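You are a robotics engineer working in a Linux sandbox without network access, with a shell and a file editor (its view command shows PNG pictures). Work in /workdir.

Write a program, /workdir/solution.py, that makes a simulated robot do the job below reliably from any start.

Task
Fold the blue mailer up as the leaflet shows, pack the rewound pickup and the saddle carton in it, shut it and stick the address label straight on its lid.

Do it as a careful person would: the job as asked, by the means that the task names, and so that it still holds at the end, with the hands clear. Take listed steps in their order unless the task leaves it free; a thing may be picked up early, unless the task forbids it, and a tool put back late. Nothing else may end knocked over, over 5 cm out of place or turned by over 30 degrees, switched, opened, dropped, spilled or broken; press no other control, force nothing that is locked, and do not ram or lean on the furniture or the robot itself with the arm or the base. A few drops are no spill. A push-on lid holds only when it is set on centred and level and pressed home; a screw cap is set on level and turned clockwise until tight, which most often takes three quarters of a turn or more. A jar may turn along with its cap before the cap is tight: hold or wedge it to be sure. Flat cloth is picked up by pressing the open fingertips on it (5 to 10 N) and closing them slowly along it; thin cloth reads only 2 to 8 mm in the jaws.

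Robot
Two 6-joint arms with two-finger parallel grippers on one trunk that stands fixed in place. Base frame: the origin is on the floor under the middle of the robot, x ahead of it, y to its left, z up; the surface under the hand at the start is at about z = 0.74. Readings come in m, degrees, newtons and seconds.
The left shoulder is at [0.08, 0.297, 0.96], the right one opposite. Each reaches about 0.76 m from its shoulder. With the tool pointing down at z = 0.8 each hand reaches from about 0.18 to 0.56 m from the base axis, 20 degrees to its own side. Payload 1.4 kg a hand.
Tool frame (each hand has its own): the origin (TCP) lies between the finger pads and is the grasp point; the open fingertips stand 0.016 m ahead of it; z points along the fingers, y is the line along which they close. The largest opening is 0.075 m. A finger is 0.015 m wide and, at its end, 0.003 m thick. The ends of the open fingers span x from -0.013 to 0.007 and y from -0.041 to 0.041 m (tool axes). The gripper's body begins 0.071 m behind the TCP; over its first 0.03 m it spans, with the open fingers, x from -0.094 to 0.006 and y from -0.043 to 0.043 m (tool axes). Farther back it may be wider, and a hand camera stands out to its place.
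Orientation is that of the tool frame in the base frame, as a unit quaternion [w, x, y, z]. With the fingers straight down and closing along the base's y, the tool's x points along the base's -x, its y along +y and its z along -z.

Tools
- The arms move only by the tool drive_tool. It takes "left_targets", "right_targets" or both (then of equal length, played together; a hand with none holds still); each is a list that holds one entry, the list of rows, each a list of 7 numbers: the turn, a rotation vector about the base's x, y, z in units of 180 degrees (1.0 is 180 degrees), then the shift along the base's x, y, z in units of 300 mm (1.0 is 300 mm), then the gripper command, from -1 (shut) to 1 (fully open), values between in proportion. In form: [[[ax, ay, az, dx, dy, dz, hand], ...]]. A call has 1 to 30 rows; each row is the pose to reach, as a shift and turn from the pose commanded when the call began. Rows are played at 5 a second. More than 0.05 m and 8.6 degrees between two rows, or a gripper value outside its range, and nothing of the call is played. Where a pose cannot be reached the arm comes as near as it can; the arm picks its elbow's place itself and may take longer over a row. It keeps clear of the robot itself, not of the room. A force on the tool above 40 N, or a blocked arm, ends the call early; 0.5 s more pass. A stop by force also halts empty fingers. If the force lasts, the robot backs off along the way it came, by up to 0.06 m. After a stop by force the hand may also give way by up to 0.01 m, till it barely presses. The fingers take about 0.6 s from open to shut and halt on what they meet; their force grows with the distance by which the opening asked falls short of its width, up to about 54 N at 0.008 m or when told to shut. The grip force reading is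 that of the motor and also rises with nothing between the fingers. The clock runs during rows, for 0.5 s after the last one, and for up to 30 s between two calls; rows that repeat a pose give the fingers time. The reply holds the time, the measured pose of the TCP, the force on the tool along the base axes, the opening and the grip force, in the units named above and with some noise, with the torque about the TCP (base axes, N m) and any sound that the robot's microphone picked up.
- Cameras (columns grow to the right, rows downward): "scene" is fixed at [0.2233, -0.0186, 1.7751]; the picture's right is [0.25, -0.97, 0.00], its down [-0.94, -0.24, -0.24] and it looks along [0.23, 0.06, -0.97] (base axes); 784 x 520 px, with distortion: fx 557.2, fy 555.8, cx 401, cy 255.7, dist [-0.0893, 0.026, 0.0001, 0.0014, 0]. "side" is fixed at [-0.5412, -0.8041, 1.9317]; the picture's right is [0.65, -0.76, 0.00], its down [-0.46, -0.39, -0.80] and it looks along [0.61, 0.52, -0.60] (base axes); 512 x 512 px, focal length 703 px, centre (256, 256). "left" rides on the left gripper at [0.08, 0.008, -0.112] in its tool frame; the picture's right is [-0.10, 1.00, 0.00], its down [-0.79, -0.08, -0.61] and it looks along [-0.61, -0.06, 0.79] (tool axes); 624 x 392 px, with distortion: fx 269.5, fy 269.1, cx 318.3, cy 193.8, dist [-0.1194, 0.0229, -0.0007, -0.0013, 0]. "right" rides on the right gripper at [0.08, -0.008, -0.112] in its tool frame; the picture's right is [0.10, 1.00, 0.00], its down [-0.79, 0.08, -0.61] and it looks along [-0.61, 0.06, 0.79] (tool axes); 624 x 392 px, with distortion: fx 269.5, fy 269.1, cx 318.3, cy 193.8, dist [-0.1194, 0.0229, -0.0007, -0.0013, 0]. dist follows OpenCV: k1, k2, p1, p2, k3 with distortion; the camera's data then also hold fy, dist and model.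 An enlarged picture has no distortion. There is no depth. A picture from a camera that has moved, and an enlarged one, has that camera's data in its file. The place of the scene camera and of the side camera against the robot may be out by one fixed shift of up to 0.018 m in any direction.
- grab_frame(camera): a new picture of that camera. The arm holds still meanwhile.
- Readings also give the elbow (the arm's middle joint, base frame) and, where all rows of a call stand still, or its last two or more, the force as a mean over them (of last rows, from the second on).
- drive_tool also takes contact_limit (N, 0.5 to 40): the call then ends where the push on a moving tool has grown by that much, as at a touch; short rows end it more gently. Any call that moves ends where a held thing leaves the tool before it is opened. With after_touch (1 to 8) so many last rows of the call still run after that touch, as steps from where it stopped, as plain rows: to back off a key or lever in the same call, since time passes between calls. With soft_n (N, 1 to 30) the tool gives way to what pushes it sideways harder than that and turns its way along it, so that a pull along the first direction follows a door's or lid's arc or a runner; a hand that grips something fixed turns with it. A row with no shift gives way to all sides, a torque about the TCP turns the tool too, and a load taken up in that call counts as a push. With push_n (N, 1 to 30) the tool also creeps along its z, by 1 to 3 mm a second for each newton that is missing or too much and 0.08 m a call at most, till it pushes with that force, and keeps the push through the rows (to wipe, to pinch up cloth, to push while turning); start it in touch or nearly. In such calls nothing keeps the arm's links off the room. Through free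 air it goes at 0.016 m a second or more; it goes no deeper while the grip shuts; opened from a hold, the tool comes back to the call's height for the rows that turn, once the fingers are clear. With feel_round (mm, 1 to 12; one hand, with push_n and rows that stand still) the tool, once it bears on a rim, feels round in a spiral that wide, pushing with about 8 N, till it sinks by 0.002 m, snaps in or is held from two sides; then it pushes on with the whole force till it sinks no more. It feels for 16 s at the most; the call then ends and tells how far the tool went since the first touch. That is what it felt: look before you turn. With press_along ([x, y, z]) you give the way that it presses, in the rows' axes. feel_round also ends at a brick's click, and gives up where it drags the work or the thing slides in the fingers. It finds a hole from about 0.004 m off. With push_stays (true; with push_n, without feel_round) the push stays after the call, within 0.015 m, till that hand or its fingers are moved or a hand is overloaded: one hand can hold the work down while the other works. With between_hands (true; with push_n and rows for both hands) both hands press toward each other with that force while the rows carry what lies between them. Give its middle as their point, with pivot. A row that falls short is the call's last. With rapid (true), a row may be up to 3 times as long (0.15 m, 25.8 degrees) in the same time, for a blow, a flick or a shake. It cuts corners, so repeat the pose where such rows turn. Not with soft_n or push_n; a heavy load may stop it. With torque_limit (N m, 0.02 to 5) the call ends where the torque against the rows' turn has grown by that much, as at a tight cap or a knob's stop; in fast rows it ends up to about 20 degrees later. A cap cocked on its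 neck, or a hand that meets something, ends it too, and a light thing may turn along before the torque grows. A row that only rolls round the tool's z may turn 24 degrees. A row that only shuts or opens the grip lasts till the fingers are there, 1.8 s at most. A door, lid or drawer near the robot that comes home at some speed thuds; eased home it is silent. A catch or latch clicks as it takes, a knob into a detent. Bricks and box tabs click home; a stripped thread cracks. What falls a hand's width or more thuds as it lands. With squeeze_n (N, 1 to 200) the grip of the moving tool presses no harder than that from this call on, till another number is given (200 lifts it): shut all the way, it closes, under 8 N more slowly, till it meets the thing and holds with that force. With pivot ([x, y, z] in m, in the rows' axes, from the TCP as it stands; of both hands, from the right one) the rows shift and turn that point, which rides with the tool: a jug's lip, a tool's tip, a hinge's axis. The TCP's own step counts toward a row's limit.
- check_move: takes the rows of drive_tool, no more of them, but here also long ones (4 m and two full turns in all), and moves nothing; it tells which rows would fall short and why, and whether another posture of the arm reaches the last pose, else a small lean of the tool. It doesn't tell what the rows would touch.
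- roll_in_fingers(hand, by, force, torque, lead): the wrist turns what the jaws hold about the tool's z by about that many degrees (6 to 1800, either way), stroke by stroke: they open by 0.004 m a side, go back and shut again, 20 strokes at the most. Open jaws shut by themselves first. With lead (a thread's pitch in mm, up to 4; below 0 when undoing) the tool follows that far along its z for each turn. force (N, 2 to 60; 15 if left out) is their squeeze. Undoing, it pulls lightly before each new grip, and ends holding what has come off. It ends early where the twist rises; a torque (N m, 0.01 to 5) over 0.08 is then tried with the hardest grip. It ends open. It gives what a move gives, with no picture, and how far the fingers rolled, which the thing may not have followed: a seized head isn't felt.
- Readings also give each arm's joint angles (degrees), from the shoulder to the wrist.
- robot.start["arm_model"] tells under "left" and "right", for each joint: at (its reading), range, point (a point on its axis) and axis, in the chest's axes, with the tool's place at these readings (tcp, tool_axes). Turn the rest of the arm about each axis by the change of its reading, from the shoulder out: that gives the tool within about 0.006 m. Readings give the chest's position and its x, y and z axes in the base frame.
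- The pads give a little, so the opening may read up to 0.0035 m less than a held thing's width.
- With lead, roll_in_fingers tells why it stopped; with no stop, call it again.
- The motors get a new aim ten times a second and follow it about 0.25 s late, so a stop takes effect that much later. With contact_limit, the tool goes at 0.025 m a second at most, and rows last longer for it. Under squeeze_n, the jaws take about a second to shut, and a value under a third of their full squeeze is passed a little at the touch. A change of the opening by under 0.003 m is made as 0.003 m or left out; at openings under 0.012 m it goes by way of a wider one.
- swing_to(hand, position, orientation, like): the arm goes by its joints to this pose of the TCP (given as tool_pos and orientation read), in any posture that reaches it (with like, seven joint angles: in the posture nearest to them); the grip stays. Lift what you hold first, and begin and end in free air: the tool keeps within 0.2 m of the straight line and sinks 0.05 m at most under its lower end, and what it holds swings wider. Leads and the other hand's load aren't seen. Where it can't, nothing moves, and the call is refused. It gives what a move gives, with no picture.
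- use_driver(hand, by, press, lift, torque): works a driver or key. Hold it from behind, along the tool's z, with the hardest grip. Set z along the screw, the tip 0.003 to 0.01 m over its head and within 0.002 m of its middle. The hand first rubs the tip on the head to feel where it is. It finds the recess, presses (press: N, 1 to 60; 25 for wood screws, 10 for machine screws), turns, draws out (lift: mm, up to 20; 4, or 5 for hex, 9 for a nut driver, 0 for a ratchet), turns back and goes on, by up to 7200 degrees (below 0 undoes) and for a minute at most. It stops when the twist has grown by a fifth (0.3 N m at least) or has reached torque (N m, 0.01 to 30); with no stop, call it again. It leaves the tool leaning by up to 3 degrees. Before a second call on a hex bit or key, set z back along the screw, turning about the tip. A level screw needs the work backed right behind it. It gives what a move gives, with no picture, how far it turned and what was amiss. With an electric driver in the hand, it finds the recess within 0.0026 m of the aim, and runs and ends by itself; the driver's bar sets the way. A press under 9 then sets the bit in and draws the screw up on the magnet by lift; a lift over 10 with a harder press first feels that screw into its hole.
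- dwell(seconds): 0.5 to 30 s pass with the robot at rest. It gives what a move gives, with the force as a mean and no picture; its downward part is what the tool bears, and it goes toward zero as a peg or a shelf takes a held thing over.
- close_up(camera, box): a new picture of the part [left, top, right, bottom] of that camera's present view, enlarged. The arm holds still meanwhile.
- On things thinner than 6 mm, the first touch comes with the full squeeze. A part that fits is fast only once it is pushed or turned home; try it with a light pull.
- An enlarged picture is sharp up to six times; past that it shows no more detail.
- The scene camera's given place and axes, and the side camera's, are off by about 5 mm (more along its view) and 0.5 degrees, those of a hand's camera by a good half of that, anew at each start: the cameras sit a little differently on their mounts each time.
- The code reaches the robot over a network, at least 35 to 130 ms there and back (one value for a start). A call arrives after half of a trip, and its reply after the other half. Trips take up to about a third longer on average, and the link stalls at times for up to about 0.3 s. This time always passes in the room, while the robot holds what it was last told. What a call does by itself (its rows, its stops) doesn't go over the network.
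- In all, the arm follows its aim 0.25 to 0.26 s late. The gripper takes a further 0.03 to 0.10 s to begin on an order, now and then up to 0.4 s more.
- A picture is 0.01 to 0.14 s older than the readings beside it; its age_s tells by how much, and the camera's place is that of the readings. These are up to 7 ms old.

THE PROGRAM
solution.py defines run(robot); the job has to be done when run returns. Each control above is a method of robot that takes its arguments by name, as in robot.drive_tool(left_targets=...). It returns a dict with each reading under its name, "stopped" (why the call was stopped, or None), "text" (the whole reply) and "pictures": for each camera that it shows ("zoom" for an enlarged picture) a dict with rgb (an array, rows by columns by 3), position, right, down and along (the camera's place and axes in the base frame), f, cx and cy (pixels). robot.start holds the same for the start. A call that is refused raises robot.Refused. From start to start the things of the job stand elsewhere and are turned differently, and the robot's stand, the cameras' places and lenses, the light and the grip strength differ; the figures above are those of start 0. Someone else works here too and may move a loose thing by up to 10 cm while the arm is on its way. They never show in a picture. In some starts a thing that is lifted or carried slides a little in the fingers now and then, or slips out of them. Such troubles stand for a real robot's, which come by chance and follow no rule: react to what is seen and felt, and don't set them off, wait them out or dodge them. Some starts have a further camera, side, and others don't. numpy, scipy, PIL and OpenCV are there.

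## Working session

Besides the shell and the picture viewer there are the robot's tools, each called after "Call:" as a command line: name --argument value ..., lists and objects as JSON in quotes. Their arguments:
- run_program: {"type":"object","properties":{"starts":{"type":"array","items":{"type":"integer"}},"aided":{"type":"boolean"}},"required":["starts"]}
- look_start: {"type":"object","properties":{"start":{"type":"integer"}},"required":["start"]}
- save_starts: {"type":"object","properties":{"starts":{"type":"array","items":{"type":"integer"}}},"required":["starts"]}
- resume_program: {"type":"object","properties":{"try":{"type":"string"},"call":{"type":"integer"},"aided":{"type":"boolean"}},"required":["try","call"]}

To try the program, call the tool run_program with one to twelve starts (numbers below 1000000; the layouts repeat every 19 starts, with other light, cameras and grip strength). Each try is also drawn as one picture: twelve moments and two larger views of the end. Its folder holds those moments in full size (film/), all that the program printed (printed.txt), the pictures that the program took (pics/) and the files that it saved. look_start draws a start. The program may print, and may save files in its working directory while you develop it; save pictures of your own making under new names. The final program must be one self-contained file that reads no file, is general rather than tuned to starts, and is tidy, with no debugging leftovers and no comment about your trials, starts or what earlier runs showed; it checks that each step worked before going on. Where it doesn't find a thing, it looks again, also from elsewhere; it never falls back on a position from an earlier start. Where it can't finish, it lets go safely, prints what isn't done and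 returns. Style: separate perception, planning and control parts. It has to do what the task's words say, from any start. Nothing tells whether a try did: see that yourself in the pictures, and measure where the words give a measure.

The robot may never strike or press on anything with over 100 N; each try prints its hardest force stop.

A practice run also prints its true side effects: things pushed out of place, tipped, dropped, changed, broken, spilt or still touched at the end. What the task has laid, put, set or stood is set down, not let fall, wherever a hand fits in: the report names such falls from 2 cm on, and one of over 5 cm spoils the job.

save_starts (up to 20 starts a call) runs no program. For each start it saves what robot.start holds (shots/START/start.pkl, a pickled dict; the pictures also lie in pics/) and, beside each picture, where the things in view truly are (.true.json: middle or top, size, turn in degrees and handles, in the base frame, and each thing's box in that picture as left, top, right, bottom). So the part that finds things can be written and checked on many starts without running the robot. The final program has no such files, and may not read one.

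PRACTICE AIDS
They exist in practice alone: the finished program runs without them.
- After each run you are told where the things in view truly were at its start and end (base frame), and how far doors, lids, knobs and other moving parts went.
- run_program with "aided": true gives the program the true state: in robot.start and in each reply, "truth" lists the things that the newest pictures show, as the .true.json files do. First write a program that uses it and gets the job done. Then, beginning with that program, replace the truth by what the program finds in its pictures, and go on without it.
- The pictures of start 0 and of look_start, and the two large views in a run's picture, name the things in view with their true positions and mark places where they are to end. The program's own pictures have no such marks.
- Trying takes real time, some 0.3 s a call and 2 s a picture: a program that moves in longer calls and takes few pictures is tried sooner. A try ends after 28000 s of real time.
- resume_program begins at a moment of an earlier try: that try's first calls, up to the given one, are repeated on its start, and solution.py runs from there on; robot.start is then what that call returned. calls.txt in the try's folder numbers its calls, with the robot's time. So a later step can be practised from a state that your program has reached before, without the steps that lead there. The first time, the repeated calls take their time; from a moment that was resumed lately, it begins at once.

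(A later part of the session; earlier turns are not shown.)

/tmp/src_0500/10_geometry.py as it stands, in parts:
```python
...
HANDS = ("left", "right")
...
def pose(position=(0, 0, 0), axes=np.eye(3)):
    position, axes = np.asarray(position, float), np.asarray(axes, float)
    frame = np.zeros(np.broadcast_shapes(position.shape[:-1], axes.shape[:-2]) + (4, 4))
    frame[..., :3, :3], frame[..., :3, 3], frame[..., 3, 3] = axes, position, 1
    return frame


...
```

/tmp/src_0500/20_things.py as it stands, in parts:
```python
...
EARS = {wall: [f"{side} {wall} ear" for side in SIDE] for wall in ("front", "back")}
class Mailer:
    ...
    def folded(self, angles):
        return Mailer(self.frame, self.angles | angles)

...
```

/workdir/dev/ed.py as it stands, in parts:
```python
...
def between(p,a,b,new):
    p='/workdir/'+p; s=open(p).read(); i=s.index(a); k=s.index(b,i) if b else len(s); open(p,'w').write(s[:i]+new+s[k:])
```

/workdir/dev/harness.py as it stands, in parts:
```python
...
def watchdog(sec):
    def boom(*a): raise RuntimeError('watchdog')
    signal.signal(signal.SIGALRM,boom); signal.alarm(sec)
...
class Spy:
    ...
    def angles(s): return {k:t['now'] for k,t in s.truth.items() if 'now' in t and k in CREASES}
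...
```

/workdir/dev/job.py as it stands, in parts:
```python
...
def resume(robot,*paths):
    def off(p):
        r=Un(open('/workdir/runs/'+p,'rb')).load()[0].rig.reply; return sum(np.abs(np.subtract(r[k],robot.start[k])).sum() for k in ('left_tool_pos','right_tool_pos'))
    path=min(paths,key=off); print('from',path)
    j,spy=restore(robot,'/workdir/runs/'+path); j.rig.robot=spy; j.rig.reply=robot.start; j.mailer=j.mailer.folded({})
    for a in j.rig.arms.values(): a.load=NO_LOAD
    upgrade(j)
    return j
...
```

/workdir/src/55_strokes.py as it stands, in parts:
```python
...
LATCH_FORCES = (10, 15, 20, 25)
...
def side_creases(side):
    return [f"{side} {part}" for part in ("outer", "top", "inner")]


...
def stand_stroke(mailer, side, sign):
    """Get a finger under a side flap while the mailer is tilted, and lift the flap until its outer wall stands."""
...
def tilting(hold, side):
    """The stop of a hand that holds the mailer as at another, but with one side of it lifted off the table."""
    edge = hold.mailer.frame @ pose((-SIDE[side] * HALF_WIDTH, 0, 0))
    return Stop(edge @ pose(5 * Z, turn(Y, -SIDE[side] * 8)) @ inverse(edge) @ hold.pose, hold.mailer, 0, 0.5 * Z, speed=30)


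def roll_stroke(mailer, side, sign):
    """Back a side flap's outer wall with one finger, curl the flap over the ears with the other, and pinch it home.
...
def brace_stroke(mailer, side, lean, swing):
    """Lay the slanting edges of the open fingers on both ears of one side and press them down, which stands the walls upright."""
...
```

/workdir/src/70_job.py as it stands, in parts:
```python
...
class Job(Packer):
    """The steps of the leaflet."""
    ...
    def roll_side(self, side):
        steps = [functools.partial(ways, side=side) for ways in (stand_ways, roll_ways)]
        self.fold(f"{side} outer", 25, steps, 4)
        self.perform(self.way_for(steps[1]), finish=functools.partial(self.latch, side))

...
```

```bash
cd /workdir; grep -v '^CK' runs/100_start25/log.txt | cut -c1-150 | head -120
```

```text
===== roll_sides
cost 1.8
WAY right edge_hold_stroke['front',80,(30,-93),42,22,-1,12] (347,-66,-91) 24@-23c4
[196] seen r d[1,0,0]y0 front=80 back=71
[197] 1/4 r[45,-65,81] e[0,0,0] F[-1,2,0] o43.5 M[0,0]y0t0 
[198] 2/4 r[38,-60,64] e[0,2,3] F[0,0,0] o43.5 M[0,0]y0t0 
[199] 3/4 r[30,-59,44] e[0,0,2] F[1,0,1] o43.5 M[0,0]y0t0 
[200] 4/4 r[31,-59,43] e[1,0,1] F[1,0,-1] o2.5 M[0,0]y-1t0 
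[201] 1/1 r[32,-60,41] e[2,-2,-1] F[1,-2,13] o2.5 M[1,0]y-1t0 
WAY left stand_stroke['left',-1] (346,-67,-91) 57@-168c-82 59@-168c-81 61@-168c-81
[204] seen l d[-1,2,-2]y0 front=81 back=70
[206] 1/2 l[-225,-1,22] e[0,-1,0] F[1,-1,1] o0.0 M[4,-4]y-1t7 lo=0/18
[207] 2/2 l[-191,2,20] e[-2,2,1] F[-2,0,1] o0.0 M[4,-4]y-1t7 lo=0/18
[209] 1/6 l[-172,1,45] e[-1,1,1] F[-1,1,-1] o0.0 M[2,-2]y-1t0 li=9/2 lt=10/15
[210] 2/6 l[-151,0,59] e[-1,0,0] F[-2,2,-1] o0.0 M[2,-2]y-1t0 lt=8/25 lo=37/34
[211] 3/6 l[-127,-2,66] e[1,-2,0] F[-1,0,-1] o0.0 M[2,-2]y-1t0 lt=6/35 lo=54/48
[212] 4/6 l[-105,-4,72] e[0,-4,-1] F[-2,0,-2] o0.0 M[2,-2]y-1t0 lt=5/42 lo=72/64
[213] 5/6 l[-85,-3,77] e[0,-3,2] F[-2,0,2] o0.0 M[2,-2]y-1t0 lt=4/48 lo=88/78
[214] 6/6 l[-74,0,70] e[-6,0,-2] F[-5,0,2] o0.0 M[2,-2]y-1t0 lt=8/52 lo=95/90
[216] 1/2 l[-104,0,72] e[0,0,-4] F[1,1,-1] o0.0 M[2,-2]y-1t0 lt=2/25 lo=75/70
[217] 2/2 l[-145,2,55] e[0,2,0] F[0,-1,1] o0.0 M[2,-2]y-1t0 lt=1/7 lo=52/50
[218] seen l d[1,-2,1]y-1 front=78 back=69 lo=51
cost inf
l ['left', -1] 14 11=turn
WAY right strokes[] (347,-67,-92)->(380,-100,-90) 25@-26c5 25@-26c6 25@-25c6
[222] seen r d[2,-2,1]y0 front=80 back=71 lo=52
[223] 1/4 r[45,-67,80] e[-1,0,-1] F[-1,1,-1] o43.8 M[-1,1]y-0t0 
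[224] 2/4 r[38,-61,62] e[0,1,1] F[0,0,0] o43.8 M[-1,1]y-0t0 
[225] 3/4 r[30,-61,43] e[0,-2,1] F[2,0,1] o43.8 M[-1,1]y-0t0 
[226] 4/4 r[30,-61,42] e[0,-1,0] F[-1,0,1] o2.5 M[-1,0]y-0t0 
[227] 1/3 r[30,-61,42] e[0,-1,0] F[1,-1,1] o2.5 M[-1,0]y-0t0 
[228] 2/3 r[49,-41,43] e[3,0,1] F[1,-2,-1] o2.5 M[3,1]y-1t1 
[229] 3/3 r[64,-22,43] e[3,1,1] F[-1,0,1] o2.5 M[3,1]y-1t0 
[230] 1/4 r[31,-60,43] e[1,0,1] F[0,-1,0] o2.5 M[1,0]y-1t1 
[231] 2/4 r[30,-59,43] e[0,-1,1] F[0,-2,0] o44.5 M[1,0]y-1t0 
[232] 3/4 r[38,-63,59] e[0,0,-2] F[-1,1,-1] o44.5 M[1,0]y-1t0 
[233] 4/4 r[48,-68,76] e[2,-1,-4] F[-1,-1,-1] o44.5 M[1,0]y-1t0 
[234] seen r d[2,0,-1]y-1 front=78 back=71 lo=52
WAY right brace_stroke['right',42,-15] (380,-102,-91) 42@-15c165
[236] seen r d[-2,0,0]y1 front=78 back=72 lo=52
[237] 1/2 r[64,9,78] e[1,1,0] F[0,-1,0] o50.5 M[1,0]y-0t0 
[238] 2/2 r[65,5,59] e[1,-3,-1] F[-1,-1,4] o50.4 M[1,0]y-0t0 
[239] 1/3 r[64,1,56] e[1,-7,-3] F[0,0,7] o50.3 M[1,0]y-0t0 back=76/72
[240] 2/3 r[65,1,52] e[2,-5,-4] F[0,-1,10] o34.3 M[1,0]y-0t0 back=80/81
[241] 3/3 r[66,1,47] e[2,-3,-3] F[0,-2,12] o20.4 M[1,0]y-0t0 front=88/91 back=84/91
WAY left roll_stroke['left',-1] (380,-100,-90) 62@-157c-73 61@-132c-57 43@-108c-77 40@-90c-90
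[243] seen l d[3,3,-2]y0 front=88 back=83 lo=51
[244] 1/2 l[-149,-2,52] e[-3,-2,0] F[0,-1,1] o0.0 M[-1,-1]y-0t0 
[245] 2/2 l[-138,-3,56] e[-2,-3,-3] F[-1,0,-3] o0.0 M[-1,-1]y-0t0 
[246] 1/10 l[-110,-3,66] e[-1,-3,-3] F[-1,1,-1] o13.0 M[-1,-1]y-0t0 lt=1/42 lo=76/64
[247] 2/10 l[-94,-4,61] e[-4,-4,-3] F[-3,0,1] o28.3 M[-1,-1]y-0t0 lt=6/48 lo=90/80
[248] 3/10 l[-84,1,54] e[-6,1,-5] F[-6,-1,2] o31.2 M[9,0]y-2t0 lt=8/55 lo=90/90
[249] 4/10 l[-81,1,54] e[-5,1,0] F[-7,0,5] o31.3 M[16,0]y-3t0 lt=6/80 lo=90/90
[250] 5/10 l[-75,13,57] e[-6,13,7] F[-9,-4,8] o40.2 M[28,6]y-8t0 lt=7/90 lo=90/90 front=93/88
[251] 6/10 l[-70,23,62] e[-7,23,18] F[-9,-2,9] o45.4 M[36,11]y-12t0 li=3/14 lt=10/90 lo=90/90 front=93/88
[252] 7/10 l[-68,23,69] e[-4,23,32] F[-8,-4,12] o42.0 M[36,11]y-12t0 li=7/32 lt=21/90 lo=90/90 front=93/88
[253] 8/10 l[-63,24,68] e[6,24,39] F[-1,-1,15] o30.3 M[37,11]y-12t0 li=8/55 lt=19/90 lo=90/90 front=93/88
[254] 9/10 l[-58,25,69] e[16,25,41] F[-1,0,8] o18.7 M[37,11]y-12t0 li=9/75 lt=16/90 lo=90/90 front=93/88
[255] 10/10 l[-56,27,69] e[24,27,41] F[0,-1,8] o9.6 M[37,11]y-12t0 li=8/90 lt=16/90 lo=90/90 front=93/88
[256] latch l[-55,28,69] e[25,28,41] F[1,0,10] o0.0 M[37,11]y-12t0 li=10/90 lt=18/90 front=93/88
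[257] latch l[-57,26,68] e[22,26,40] F[0,-1,12] o14.9 M[37,11]y-12t0 li=6/90 lt=18/90 front=93/88
[258] latch l[-53,27,69] e[26,27,41] F[0,0,9] o0.0 M[37,11]y-12t0 li=8/90 lt=16/90 front=93/88
[259] latch l[-97,-17,4] e[-17,-17,-20] F[0,1,5] o0.0 M[37,11]y-12t0 lt=9/90 front=93/88
[260] latch l[-84,-3,22] e[-5,-3,-6] F[-2,-1,-1] o15.0 M[37,11]y-12t0 li=3/90 lt=9/90 front=93/88
[261] latch l[-84,-2,23] e[-4,-2,-5] F[0,0,0] o0.0 M[37,11]y-12t0 li=4/90 lt=11/90 front=93/88
[262] latch l[-84,-2,23] e[-4,-2,-5] F[-1,-1,0] o14.9 M[37,11]y-12t0 li=4/90 lt=10/90 front=93/88
[263] latch l[-84,-2,24] e[-4,-2,-4] F[-1,0,-1] o0.0 M[37,11]y-12t0 li=4/90 lt=10/90 front=93/88
[264] latch l[-92,-13,11] e[-12,-13,-13] F[-1,-1,8] o0.1 M[37,11]y-12t0 li=2/90 lt=9/90 front=93/88
[265] latch l[-84,-5,21] e[-4,-5,-8] F[1,0,0] o14.9 M[37,11]y-12t0 li=3/90 lt=9/90 front=93/88
[266] latch l[-84,-4,22] e[-5,-4,-6] F[-1,0,0] o0.0 M[37,11]y-12t0 li=4/90 lt=10/90 front=93/88
[267] latch l[-84,-3,23] e[-4,-3,-6] F[-1,0,0] o15.0 M[37,11]y-12t0 li=3/90 lt=10/90 front=93/88
[268] latch l[-84,-3,23] e[-4,-3,-5] F[-1,0,0] o0.1 M[37,11]y-12t0 li=3/90 lt=10/90 front=93/88
[269] latch l[-92,-12,11] e[-12,-12,-13] F[-3,-3,9] o0.3 M[37,11]y-12t0 li=2/90 lt=9/90 front=93/88
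[270] latch l[-84,-4,22] e[-5,-4,-6] F[0,-1,-1] o15.4 M[37,11]y-12t0 li=3/90 lt=10/90 front=93/88
[271] 1/2 l[-87,-3,23] e[-7,-3,-3] F[0,-1,-1] o40.0 M[43,11]y-12t0 li=5/90 lt=12/90 front=93/88
[272] 2/2 l[-84,-1,83] e[-5,-1,-5] F[-1,0,-1] o40.2 M[43,11]y-12t0 li=3/66 lt=9/42 lo=85/54 front=93/88
[273] seen l d[44,11,0]y-13 front=92 back=83 lo=83 lt=40?7!9 li=64?8!3
cost 4.9
WAY right brace_stroke['right',42,-15] (393,-147,-103) 42@-15c165
[276] seen r d[24,12,1]y4 front=85 back=78 lo=78!68 lt=36!8 li=61?6!2
Trying again to latch the left wall: the mailer has moved.
[282] UNSEEN s d[0,0,0]y0 front=85 back=78 lo=78 lt=36 li=61?6
[282] UNSEEN s d[0,3,0]y0 front=85 back=78 lo=78 lt=36 li=61?6
[284] seen l d[-1,4,3]y1 front=82 back=81 tuck=9!0 lo=45 lt=90?7 li=56?7 ro=24?10!0
cost 15.6
l ['left', -1] 13 1.0
WAY left strokes[] (403,-173,-98)->(360,-160,-100) 23@-162c177 23@-163c176 23@-164c175
[286] seen l d[4,-4,-3]y-0 front=83 back=79 tuck=5!0 lo=51 lt=92!7 li=72!1 ro=8
[287] 1/4 l[-48,-61,84] e[-2,0,2] F[-2,-2,0] o43.7 M[-1,1]y0t0 li=1/72 lt=7/92
[288] 2/4 l[-40,-58,64] e[-2,1,2] F[-2,-2,1] o43.7 M[-1,1]y0t0 li=1/72 lt=7/92
[289] 3/4 l[-32,-57,43] e[-2,0,1] F[-1,-2,1] o43.7 M[-1,1]y0t0 li=1/72 lt=7/92
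[290] 4/4 l[-31,-57,44] e[-1,0,1] F[-1,-1,0] o2.5 M[0,1]y-1t0 li=1/72 lt=7/92
[291] 1/3 l[-31,-57,44] e[-1,0,1] F[-3,-1,1] o2.5 M[0,1]y-1t0 li=1/72 lt=7/92
[292] 2/3 l[-37,-75,44] e[0,2,1] F[4,6,1] o2.4 M[-1,6]y0t0 li=1/72 lt=7/92
[293] 3/3 l[-45,-94,44] e[-1,2,1] F[3,3,1] o2.4 M[-1,5]y0t0 li=1/72 lt=7/92
[294] 1/4 l[-31,-54,44] e[-1,3,1] F[0,0,0] o2.4 M[-1,5]y0t0 li=1/72 lt=7/92
[295] 2/4 l[-31,-54,44] e[-1,2,2] F[-3,-2,0] o44.4 M[-1,5]y0t0 li=1/72 lt=7/92
[296] 3/4 l[-38,-59,59] e[0,0,-2] F[2,1,-1] o44.4 M[-1,5]y0t0 li=1/72 lt=7/92
[297] 4/4 l[-45,-61,80] e[1,1,-1] F[1,0,-1] o44.4 M[-1,5]y0t0 li=1/72 lt=7/92
[298] seen l d[-2,6,0]y0 front=81 back=77 lo=53 lt=92!7 li=75!1 ro=4
WAY right brace_stroke['right',42,-15] (366,-159,-100) 42@-15c165
[300] seen r d[-1,-3,-1]y-0 front=83 back=76 lo=54 lt=92!7 li=75!1 ro=4!0
[301] 1/2 r[62,7,74] e[-1,-1,-1] F[1,2,-1] o42.1 M[1,1]y0t0 li=1/75 lt=7/92
[302] 2/2 r[65,3,55] e[2,-5,-2] F[0,0,4] o42.1 M[1,1]y0t0 li=1/75 lt=7/92
[303] 1/3 r[65,3,54] e[2,-5,-3] F[0,-2,8] o41.8 M[1,1]y0t0 lt=7/92
[304] 2/3 r[64,3,51] e[1,-3,-3] F[0,0,9] o30.7 M[1,1]y0t0 lt=7/92
[305] 3/3 r[65,3,47] e[2,-2,-4] F[0,0,12] o19.8 M[1,1]y0t0 lt=7/92 front=90/91 back=83/91
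WAY left roll_stroke['left',-1] (363,-157,-100) 64@-146c-63 61@-132c-57 49@-122c-66 40@-90c-90
[307] seen l d[4,-2,0]y-0 front=92 back=80 lo=42!18 lt=92!3 li=75!-2 ro=4
[308] 1/2 l[-115,0,46] e[-2,0,3] F[0,0,2] o53.4 M[-2,2]y0t0 li=-2/75 lt=3/92 lo=14/42
[309] 2/2 l[-105,-2,51] e[-1,-2,-2] F[0,-1,-2] o53.4 M[-2,2]y0t0 li=-2/75 lt=4/92 lo=18/42
[310] 1/9 l[-83,-4,66] e[5,-4,4] F[0,1,-1] o47.4 M[-2,2]y0t0 li=-2/75 lt=4/92 lo=29/72
[311] 2/9 l[-77,-10,56] e[2,-10,-3] F[-1,-1,1] o30.6 M[-2,2]y0t0 li=-2/75 lt=4/92 lo=29/90
[312] 3/9 l[-80,-17,35] e[-3,-17,-19] F[0,-1,-1] o30.6 M[-2,2]y0t0 li=-2/75 lt=4/92 lo=29/90
[313] 4/9 l[-71,-14,35] e[-2,-14,-15] F[-1,1,-1] o40.2 M[-2,2]y0t0 li=-2/75 lt=4/92 lo=29/90
[314] 5/9 l[-61,-10,36] e[2,-10,-9] F[-1,-1,1] o46.2 M[-2,2]y0t0 lt=4/92 lo=29/90
[315] 6/9 l[-71,-9,25] e[-8,-9,-11] F[-2,-1,0] o43.2 M[-2,2]y0t0 li=-2/75 lt=4/92 lo=29/90
[316] 7/9 l[-81,-10,17] e[-12,-10,-12] F[0,0,0] o31.3 M[-2,2]y0t0 li=-2/75 lt=4/92 lo=29/90
[317] 8/9 l[-71,2,32] e[4,2,3] F[-1,1,-3] o20.4 M[-2,2]y0t0 li=-2/75 lt=4/92 lo=29/90
[318] 9/9 l[-74,5,34] e[5,5,6] F[2,2,0] o10.3 M[-2,2]y0t0 li=-2/90 lt=4/92 lo=29/90
```

```bash
cd /workdir && python3 - <<'E'
import sys; sys.path.insert(0,'dev')
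from ed import *
P='src/55_strokes.py'
between(P,'def stand_stroke(','def tilting(','''def stand_stroke(mailer, side, sign):
    """Get a finger under a side flap while the mailer is tilted, lift it until its outer wall stands, and bend its top crease."""
    stop = functools.partial(flap_stop, mailer, side, sign, "inner")
    take = [stop(75, 18, 0, 56, gap=25), stop(40, 18, 0, 58, gap=9)]
    there = [stop(40, wall, hem, 60, 0, inward, up) for wall, hem, inward, up in (
        (24, 12, 0.5, 1), (42, 10, 1, 1), (62, 10, 1, 0.5), (80, 10, 1.5, 0), (92, 25, 4, -1), (92, 50, 3, -2), (92, 72, 1.5, -2.5), (92, 90, 0, -2.5))]
    back = [stop(40, wall, hem, 60, gap=gap, speed=60) for wall, hem, gap in ((86, 66, 0), (70, 52, 0), (50, 42, 12))]
    return take, there, back


''')
between(P,'def roll_stroke(','def brace_stroke(','''def roll_stroke(mailer, side, sign):
    """Back a side flap's outer wall with one finger, curl the flap over the ears with the other, and pinch it home."""
    outer, top, inner = side_creases(side)
    stop = functools.partial(flap_stop, mailer.folded({wall: max(mailer.angles[wall], 86) for wall in EARS}), side, sign)
    if mailer.angles[top] + mailer.angles[inner] < 75:
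        take = [stop("inner", 24, 0, 0, 60, 20, gap=14), stop("inner", 24, 0, 0, 60, 20)]
        lift = [stop("inner", 24, 68, 55, 60, 30, 1, -0.5), stop("inner", 24, 84, 68, 56, 38, 1.5, -1)]
    else:
        take = [stop("outer", 44, 0, 0, 60, 54, gap=14), stop("outer", 44, 0, 0, 60, 54)]
        lift = [stop("outer", 44, 72, 0, 60, 46, 2.5)]
    curl = [stop("outer", *row) for row in ((38, 90, 80, 48, 40, 2, -2), (38, 90, 92, 32, 44, 2, -3), (36, 90, 104, 16, 48, 2, -4),
                                            (33, 90, 122, 0, 44, 0, -5), (28, 90, 145, 0, 31, -1, -4), (27, 90, 165, 0, 20, 0, 0),
                                            (27, 90, 180, 0, 10, 0, 2))]
    curl[-1].peak = -LATCH_FORCES[-2] * Z
    leave = [stop("outer", 25, 90, 180, 0, 40, gap=15) for _ in range(2)]
    leave[1].poses = pose(62 * Z) @ leave[1].poses
    leave[1].mailer = leave[1].mailer.folded({outer: 54, top: 50, inner: 58})
    return take, lift + curl, leave


''')
E
cat > dev/r.py <<'E'
def run(robot):
    watchdog(600)
    j=resume(robot,'099_start25/ck_fold_ears.pkl','099_start30/ck_fold_ears.pkl','099_start35/ck_fold_ears.pkl')
    P=j.play
    def play(hand,stops,hold=1):
        j.every=1 if len(stops)>6 else 99
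        try: P(hand,stops,hold)
        finally: j.every=1
    Job.play_=Job.play
    Job.play=lambda s,hand,stops,hold=1:(setattr(s,'every',1 if len(stops)>6 else 99),Job.play_(s,hand,stops,hold),setattr(s,'every',1))[1]
    for side in HANDS:
        j.roll_side(side)
        if f'{side} inner' not in j.fast: break
E
sed -i '/^    P=j.play/,/finally: j.every=1/d' dev/r.py; dev/mk.sh dev/r.py
```

```text
05:48:10
```

Call:
resume_program --try "099_start25" --call 192 --aided true

```text
start 25: the program ran to its end; ended at 707 s after 67 calls; force stops 0; side effects: ret box right back ear is still touched; ret box right front ear is still touched; picture: runs/101_start25/film.png
truly, at the start (base frame, m): blue mailer middle [0.386, -0.112, 0.741], turned -69.0 degrees; rewound pickup middle [0.363, 0.195, 0.748], turned -5.0 degrees; blue mailer inside top [0.39, -0.11, 0.743], turned -69.0 degrees; saddle carton middle [0.483, 0.137, 0.748], turned -30.0 degrees; address label middle [0.448, -0.36, 0.815], turned -127.0 degrees; blue mailer left inner wall middle [0.323, 0.053, 0.741], turned to -0.0 degrees (shut 90.0, open 0.0); blue mailer left wall top middle [0.334, 0.023, 0.741], turned to -0.0 degrees (shut 90.0, open 0.0); blue mailer left outer wall middle [0.346, -0.007, 0.741], turned to -0.0 degrees (shut 90.0, open 0.0); blue mailer left back ear middle [0.423, 0.012, 0.741], turned to 0.0 degrees (shut 90.0, open 0.0); blue mailer left front ear middle [0.276, -0.045, 0.741], turned to -0.0 degrees (shut 90.0, open 0.0); blue mailer front wall middle [0.311, -0.141, 0.741], turned to 0.0 degrees (shut 90.0, open 0.0); blue mailer right front ear middle [0.349, -0.236, 0.741], turned to -0.0 degrees (shut 90.0, open 0.0);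 blue mailer left lid wing middle [0.502, 0.032, 0.741], turned to 0.0 degrees (shut 90.0, open 0.0); blue mailer right outer wall middle [0.426, -0.217, 0.741], turned to -0.0 degrees (shut 90.0, open 0.0); blue mailer back wall middle [0.462, -0.083, 0.741], turned to -0.0 degrees (shut 90.0, open 0.0); blue mailer right wall top middle [0.438, -0.247, 0.741], turned to -0.0 degrees (shut 90.0, open 0.0)
truly, at the end (base frame, m): blue mailer middle [0.388, -0.101, 0.742], turned -90.0 degrees; rewound pickup middle [0.497, 0.231, 0.748], turned -89.0 degrees; blue mailer inside top [0.392, -0.101, 0.743], turned -90.0 degrees; saddle carton middle [0.579, 0.231, 0.748], turned 0.0 degrees; address label middle [0.448, -0.36, 0.815], turned -127.0 degrees; blue mailer left inner wall middle [0.388, -0.01, 0.803], turned to 66.0 degrees (shut 90.0, open 0.0); blue mailer right front ear middle [0.359, -0.181, 0.769], turned to 90.8 degrees (shut 90.0, open 0.0); blue mailer right back ear middle [0.422, -0.178, 0.772], turned to 97.0 degrees (shut 90.0, open 0.0); blue mailer left wall top middle [0.387, 0.017, 0.791], turned to 43.1 degrees (shut 90.0, open 0.0); blue mailer left front ear middle [0.358, -0.021, 0.77], turned to 88.7 degrees (shut 90.0, open 0.0); blue mailer right outer wall middle [0.389, -0.214, 0.742], turned to 0.9 degrees (shut 90.0, open 0.0); blue mailer left outer wall middle [0.387, 0.0, 0.765], turned to 52.7 degrees (shut 90.0, open 0.0); blue mailer left back ear middle [0.421, -0.02, 0.772], turned to 86.3 degrees (shut 90.0, open 0.0); blue mailer left lid wing middle [0.454, -0.008, 0.849], turned to 0.0 degrees (shut 90.0, open 0.0); blue mailer right lid wing middle [0.456, -0.194, 0.849], turned to 0.0 degrees (shut 90.0, open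 0.0); blue mailer front wall middle [0.336, -0.102, 0.77], turned to 89.2 degrees (shut 90.0, open 0.0)
truly, parts that move: blue mailer left inner wall turns from 90 (shut) to 0 (open) degrees: -0 at the start, -0 to 111.3 on the way, 66 at the end; blue mailer left wall top turns from 90 (shut) to 0 (open) degrees: -0 at the start, -0 to 76.6 on the way, 43.1 at the end; blue mailer left outer wall turns from 90 (shut) to 0 (open) degrees: -0 at the start, -0 to 93.4 on the way, 52.7 at the end; blue mailer left back ear turns from 90 (shut) to 0 (open) degrees: 0 at the start, 0 to 104.6 on the way, 86.3 at the end; blue mailer left front ear turns from 90 (shut) to 0 (open) degrees: -0 at the start, -0 to 107.8 on the way, 88.7 at the end; blue mailer front wall turns from 90 (shut) to 0 (open) degrees: 0 at the start, 0 to 89.2 on the way, 89.2 at the end; blue mailer right front ear turns from 90 (shut) to 0 (open) degrees: -0 at the start, -0 to 92 on the way, 90.8 at the end; blue mailer left lid wing turns from 90 (shut) to 0 (open) degrees: 0 at the start, 0 to 0.1 on the way, 0 at the end
7/3 lt=35/48
[231] 1/9 l[-99,-1,70] e[-1,-1,1] F[-2,-2,1] o30.4 M[-1,-1]y0t0 li=17/3 lt=36/55 lo=70/68
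[232] 2/9 l[-76,1,59] e[-3,1,-1] F[-3,1,3] o37.6 M[-1,-1]y0t0 li=20/3 lt=44/68 lo=90/84
[233] 3/9 l[-74,1,53] e[-1,1,-1] F[-3,1,0] o38.2 M[-1,-1]y0t0 li=25/3 lt=59/80 lo=90/90
[234] 4/9 l[-67,-1,48] e[0,-1,-2] F[-1,-1,0] o45.0 M[-1,-1]y0t0 li=31/3 lt=69/90 lo=90/90
[235] 5/9 l[-63,-3,41] e[-1,-3,-3] F[-5,-4,4] o46.5 M[-1,-1]y0t0 li=42/14 lt=74/90 lo=90/90
[236] 6/9 l[-68,-7,25] e[-5,-7,-10] F[-1,1,2] o44.2 M[-1,-1]y0t0 li=70/32 lt=74/90 lo=90/90
[237] 7/9 l[-73,-6,20] e[-4,-6,-9] F[2,0,2] o31.5 M[0,-1]y0t0 li=81/55 lt=76/90 lo=90/90
[238] 8/9 l[-78,-5,21] e[-3,-5,-7] F[2,2,-1] o18.4 M[0,-1]y0t1 li=93/75 lt=77/90 lo=89/90
[239] 9/9 l[-81,-4,24] e[-1,-4,-4] F[2,-1,-3] o9.2 M[0,0]y-1t2 li=111/90 lt=69/90 lo=90/90
[240] latch l[-81,-5,23] e[-2,-5,-5] F[3,1,0] o8.5 M[0,0]y-1t1 li=111/90 lt=69/90
[241] latch l[-79,-4,25] e[1,-4,-4] F[1,1,-2] o14.9 M[0,0]y-1t1 li=105/90 lt=68/90
[242] latch l[-81,-4,24] e[-1,-4,-4] F[1,1,0] o9.2 M[0,0]y-1t1 li=110/90 lt=70/90
[243] latch l[-81,-6,19] e[-2,-6,-5] F[1,1,8] o9.2 M[0,-1]y-1t0 li=110/90 lt=70/90
[244] latch l[-83,-8,12] e[-3,-8,-10] F[0,1,12] o9.2 M[0,-1]y-1t0 li=108/90 lt=72/90
[245] latch l[-81,-2,23] e[-1,-2,-5] F[-1,-1,-1] o14.9 M[0,-1]y-1t0 li=107/90 lt=72/90
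[246] latch l[-81,-3,24] e[-1,-3,-4] F[-1,0,-1] o8.4 M[0,0]y-1t0 li=109/90 lt=72/90
[247] latch l[-79,-2,24] e[1,-2,-4] F[0,0,0] o15.1 M[0,0]y-1t0 li=104/90 lt=68/90
[248] latch l[-81,-2,25] e[-2,-2,-4] F[1,0,0] o9.2 M[0,0]y-1t0 li=111/90 lt=69/90
[249] latch l[-81,-4,22] e[-2,-4,-3] F[0,0,9] o9.2 M[0,0]y-1t0 li=111/90 lt=69/90
[250] latch l[-83,-8,6] e[-3,-8,-16] F[2,1,9] o9.2 M[0,0]y-1t0 li=107/90 lt=73/90
[251] latch l[-78,-3,21] e[1,-3,-7] F[0,0,-1] o15.0 M[0,-1]y-1t1 li=107/90 lt=66/90
[252] latch l[-81,-4,21] e[-2,-4,-7] F[1,1,0] o8.4 M[-1,-1]y-1t1 li=110/90 lt=70/90
[253] latch l[-79,-3,23] e[0,-3,-6] F[3,1,-2] o15.0 M[-1,-1]y-1t1 li=106/90 lt=67/90
[254] latch l[-82,-3,23] e[-2,-3,-6] F[-1,-1,0] o8.7 M[-1,-1]y-1t1 li=111/90 lt=69/90
[255] latch l[-81,-5,19] e[-2,-5,-5] F[-2,-1,9] o8.5 M[-1,-1]y-1t0 li=110/90 lt=70/90
[256] latch l[-83,-6,18] e[-4,-6,-4] F[-1,-2,13] o8.5 M[-1,-1]y-1t0 li=110/90 lt=70/90
[257] latch l[-79,-2,24] e[0,-2,-5] F[2,1,-2] o14.9 M[-1,-1]y-1t1 li=106/90 lt=67/90
[258] 2/2 l[-81,-2,84] e[-1,-2,-4] F[0,0,-1] o39.6 M[-1,-1]y-1t0 li=66/58 lt=43/50 lo=53/54
[259] seen l d[-1,0,3]y-0 front=89 back=81 lo=52 lt=44?6 li=66
CK 259 259
```

```bash
cd /workdir; grep -v '^CK' runs/101_start25/printed.txt | cut -c1-150 | head -130
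```

```text
from 099_start25/ck_fold_ears.pkl
cost 2.0
WAY right edge_hold_stroke['front',80,(30,-93),42,22,-1,12] (347,-66,-91) 24@-23c4
[196] seen r d[2,0,0]y-0 front=80 back=71
[197] 4/4 r[31,-59,42] e[1,0,0] F[1,0,0] o2.5 M[-1,0]y0t0 
[198] 1/1 r[32,-60,41] e[2,-1,-1] F[1,-2,11] o2.5 M[-1,0]y-1t0 
WAY left stand_stroke['left',-1] (346,-68,-91) 57@-168c-82 59@-168c-81 61@-168c-81 61@-168c-81
[201] seen l d[-1,1,-2]y0 front=81 back=70
[203] 2/2 l[-190,0,20] e[0,0,2] F[-1,0,1] o0.0 M[1,-3]y-1t8 lo=0/18
[205] 1/8 l[-178,0,48] e[-2,0,-2] F[-1,1,-2] o0.0 M[1,-1]y-1t0 li=8/2 lt=9/12
[206] 2/8 l[-157,0,76] e[0,0,0] F[-2,2,-2] o0.0 M[1,-1]y-1t1 li=8/2 lt=9/10 lo=39/42
[207] 3/8 l[-127,-1,96] e[0,-1,-1] F[-2,1,-1] o0.0 M[1,-1]y-1t0 li=7/2 lt=8/10 lo=60/62
[208] 4/8 l[-95,-4,104] e[0,-4,-1] F[-1,0,0] o0.0 M[1,-1]y-1t0 lt=7/10 lo=79/80
[209] 5/8 l[-59,-4,104] e[2,-4,3] F[-2,-1,1] o0.0 M[1,-1]y-1t0 li=12/2 lt=14/25 lo=93/92
[210] 6/8 l[-42,-4,90] e[3,-4,1] F[-2,0,2] o0.0 M[1,-1]y-1t0 li=13/2 lt=41/50 lo=93/92
[211] 7/8 l[-36,-3,76] e[0,-3,3] F[-1,0,3] o0.0 M[1,-1]y-1t0 li=15/2 lt=59/72 lo=93/92
[212] 8/8 l[-36,-1,59] e[-2,-1,1] F[-2,-2,3] o0.0 M[1,-1]y-1t0 li=35/2 lt=63/90 lo=93/92
[214] 3/3 l[-131,0,91] e[2,0,-2] F[1,1,-1] o0.0 M[1,-1]y-1t0 li=17/2 lt=35/42 lo=52/50
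[215] seen l d[2,0,2]y0 front=80 back=70 lo=50 lt=44!35 li=2!17
cost inf
l ['left', -1] 13 10=turn
WAY left strokes[] (348,-69,-91)->(380,-100,-90) 24@-156c176 24@-155c177
[219] seen l d[-1,0,0]y-0 front=78 back=72 lo=52 lt=46!35 li=3!17
[220] 4/4 l[-31,-58,42] e[-1,1,0] F[-2,-1,0] o2.5 M[0,1]y-0t0 li=17/3 lt=35/46
[221] 2/2 l[5,-23,44] e[2,4,1] F[-1,-2,1] o2.5 M[5,3]y-0t1 li=17/3 lt=35/46
[222] 4/4 l[-45,-66,79] e[1,1,-1] F[1,1,0] o43.5 M[5,4]y-0t0 li=17/3 lt=35/46
[223] seen l d[3,6,0]y0 front=77 back=72 lo=51 lt=48!35 li=3!17
WAY right brace_stroke['right',42,-15] (386,-103,-90) 42@-15c165
[225] seen r d[-1,-4,0]y-0 front=79 back=71 lo=51 lt=48!35 li=3!17
[226] 2/2 r[64,6,58] e[1,-2,-1] F[1,-1,4] o50.8 M[1,3]y1t0 li=17/3 lt=35/48
[227] 3/3 r[65,3,48] e[2,-1,-3] F[1,0,13] o20.6 M[1,3]y1t0 li=17/3 lt=35/48 front=88/91 back=81/91
WAY left roll_stroke['left',-1] (382,-102,-90) 62@-157c-73 59@-132c-58 43@-108c-77 40@-90c-90
[229] seen l d[4,4,-1]y0 front=87 back=80 lo=50 lt=48!35 li=3!17
[230] 2/2 l[-125,-1,68] e[-2,-1,0] F[0,-1,2] o19.5 M[-1,-1]y0t0 li=17/3 lt=35/48
[231] 1/9 l[-99,-1,70] e[-1,-1,1] F[-2,-2,1] o30.4 M[-1,-1]y0t0 li=17/3 lt=36/55 lo=70/68
[232] 2/9 l[-76,1,59] e[-3,1,-1] F[-3,1,3] o37.6 M[-1,-1]y0t0 li=20/3 lt=44/68 lo=90/84
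[233] 3/9 l[-74,1,53] e[-1,1,-1] F[-3,1,0] o38.2 M[-1,-1]y0t0 li=25/3 lt=59/80 lo=90/90
[234] 4/9 l[-67,-1,48] e[0,-1,-2] F[-1,-1,0] o45.0 M[-1,-1]y0t0 li=31/3 lt=69/90 lo=90/90
[235] 5/9 l[-63,-3,41] e[-1,-3,-3] F[-5,-4,4] o46.5 M[-1,-1]y0t0 li=42/14 lt=74/90 lo=90/90
[236] 6/9 l[-68,-7,25] e[-5,-7,-10] F[-1,1,2] o44.2 M[-1,-1]y0t0 li=70/32 lt=74/90 lo=90/90
[237] 7/9 l[-73,-6,20] e[-4,-6,-9] F[2,0,2] o31.5 M[0,-1]y0t0 li=81/55 lt=76/90 lo=90/90
[238] 8/9 l[-78,-5,21] e[-3,-5,-7] F[2,2,-1] o18.4 M[0,-1]y0t1 li=93/75 lt=77/90 lo=89/90
[239] 9/9 l[-81,-4,24] e[-1,-4,-4] F[2,-1,-3] o9.2 M[0,0]y-1t2 li=111/90 lt=69/90 lo=90/90
[240] latch l[-81,-5,23] e[-2,-5,-5] F[3,1,0] o8.5 M[0,0]y-1t1 li=111/90 lt=69/90
[241] latch l[-79,-4,25] e[1,-4,-4] F[1,1,-2] o14.9 M[0,0]y-1t1 li=105/90 lt=68/90
[242] latch l[-81,-4,24] e[-1,-4,-4] F[1,1,0] o9.2 M[0,0]y-1t1 li=110/90 lt=70/90
[243] latch l[-81,-6,19] e[-2,-6,-5] F[1,1,8] o9.2 M[0,-1]y-1t0 li=110/90 lt=70/90
[244] latch l[-83,-8,12] e[-3,-8,-10] F[0,1,12] o9.2 M[0,-1]y-1t0 li=108/90 lt=72/90
[245] latch l[-81,-2,23] e[-1,-2,-5] F[-1,-1,-1] o14.9 M[0,-1]y-1t0 li=107/90 lt=72/90
[246] latch l[-81,-3,24] e[-1,-3,-4] F[-1,0,-1] o8.4 M[0,0]y-1t0 li=109/90 lt=72/90
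[247] latch l[-79,-2,24] e[1,-2,-4] F[0,0,0] o15.1 M[0,0]y-1t0 li=104/90 lt=68/90
[248] latch l[-81,-2,25] e[-2,-2,-4] F[1,0,0] o9.2 M[0,0]y-1t0 li=111/90 lt=69/90
[249] latch l[-81,-4,22] e[-2,-4,-3] F[0,0,9] o9.2 M[0,0]y-1t0 li=111/90 lt=69/90
[250] latch l[-83,-8,6] e[-3,-8,-16] F[2,1,9] o9.2 M[0,0]y-1t0 li=107/90 lt=73/90
[251] latch l[-78,-3,21] e[1,-3,-7] F[0,0,-1] o15.0 M[0,-1]y-1t1 li=107/90 lt=66/90
[252] latch l[-81,-4,21] e[-2,-4,-7] F[1,1,0] o8.4 M[-1,-1]y-1t1 li=110/90 lt=70/90
[253] latch l[-79,-3,23] e[0,-3,-6] F[3,1,-2] o15.0 M[-1,-1]y-1t1 li=106/90 lt=67/90
[254] latch l[-82,-3,23] e[-2,-3,-6] F[-1,-1,0] o8.7 M[-1,-1]y-1t1 li=111/90 lt=69/90
[255] latch l[-81,-5,19] e[-2,-5,-5] F[-2,-1,9] o8.5 M[-1,-1]y-1t0 li=110/90 lt=70/90
[256] latch l[-83,-6,18] e[-4,-6,-4] F[-1,-2,13] o8.5 M[-1,-1]y-1t0 li=110/90 lt=70/90
[257] latch l[-79,-2,24] e[0,-2,-5] F[2,1,-2] o14.9 M[-1,-1]y-1t1 li=106/90 lt=67/90
[258] 2/2 l[-81,-2,84] e[-1,-2,-4] F[0,0,-1] o39.6 M[-1,-1]y-1t0 li=66/58 lt=43/50 lo=53/54
[259] seen l d[-1,0,3]y-0 front=89 back=81 lo=52 lt=44?6 li=66
```

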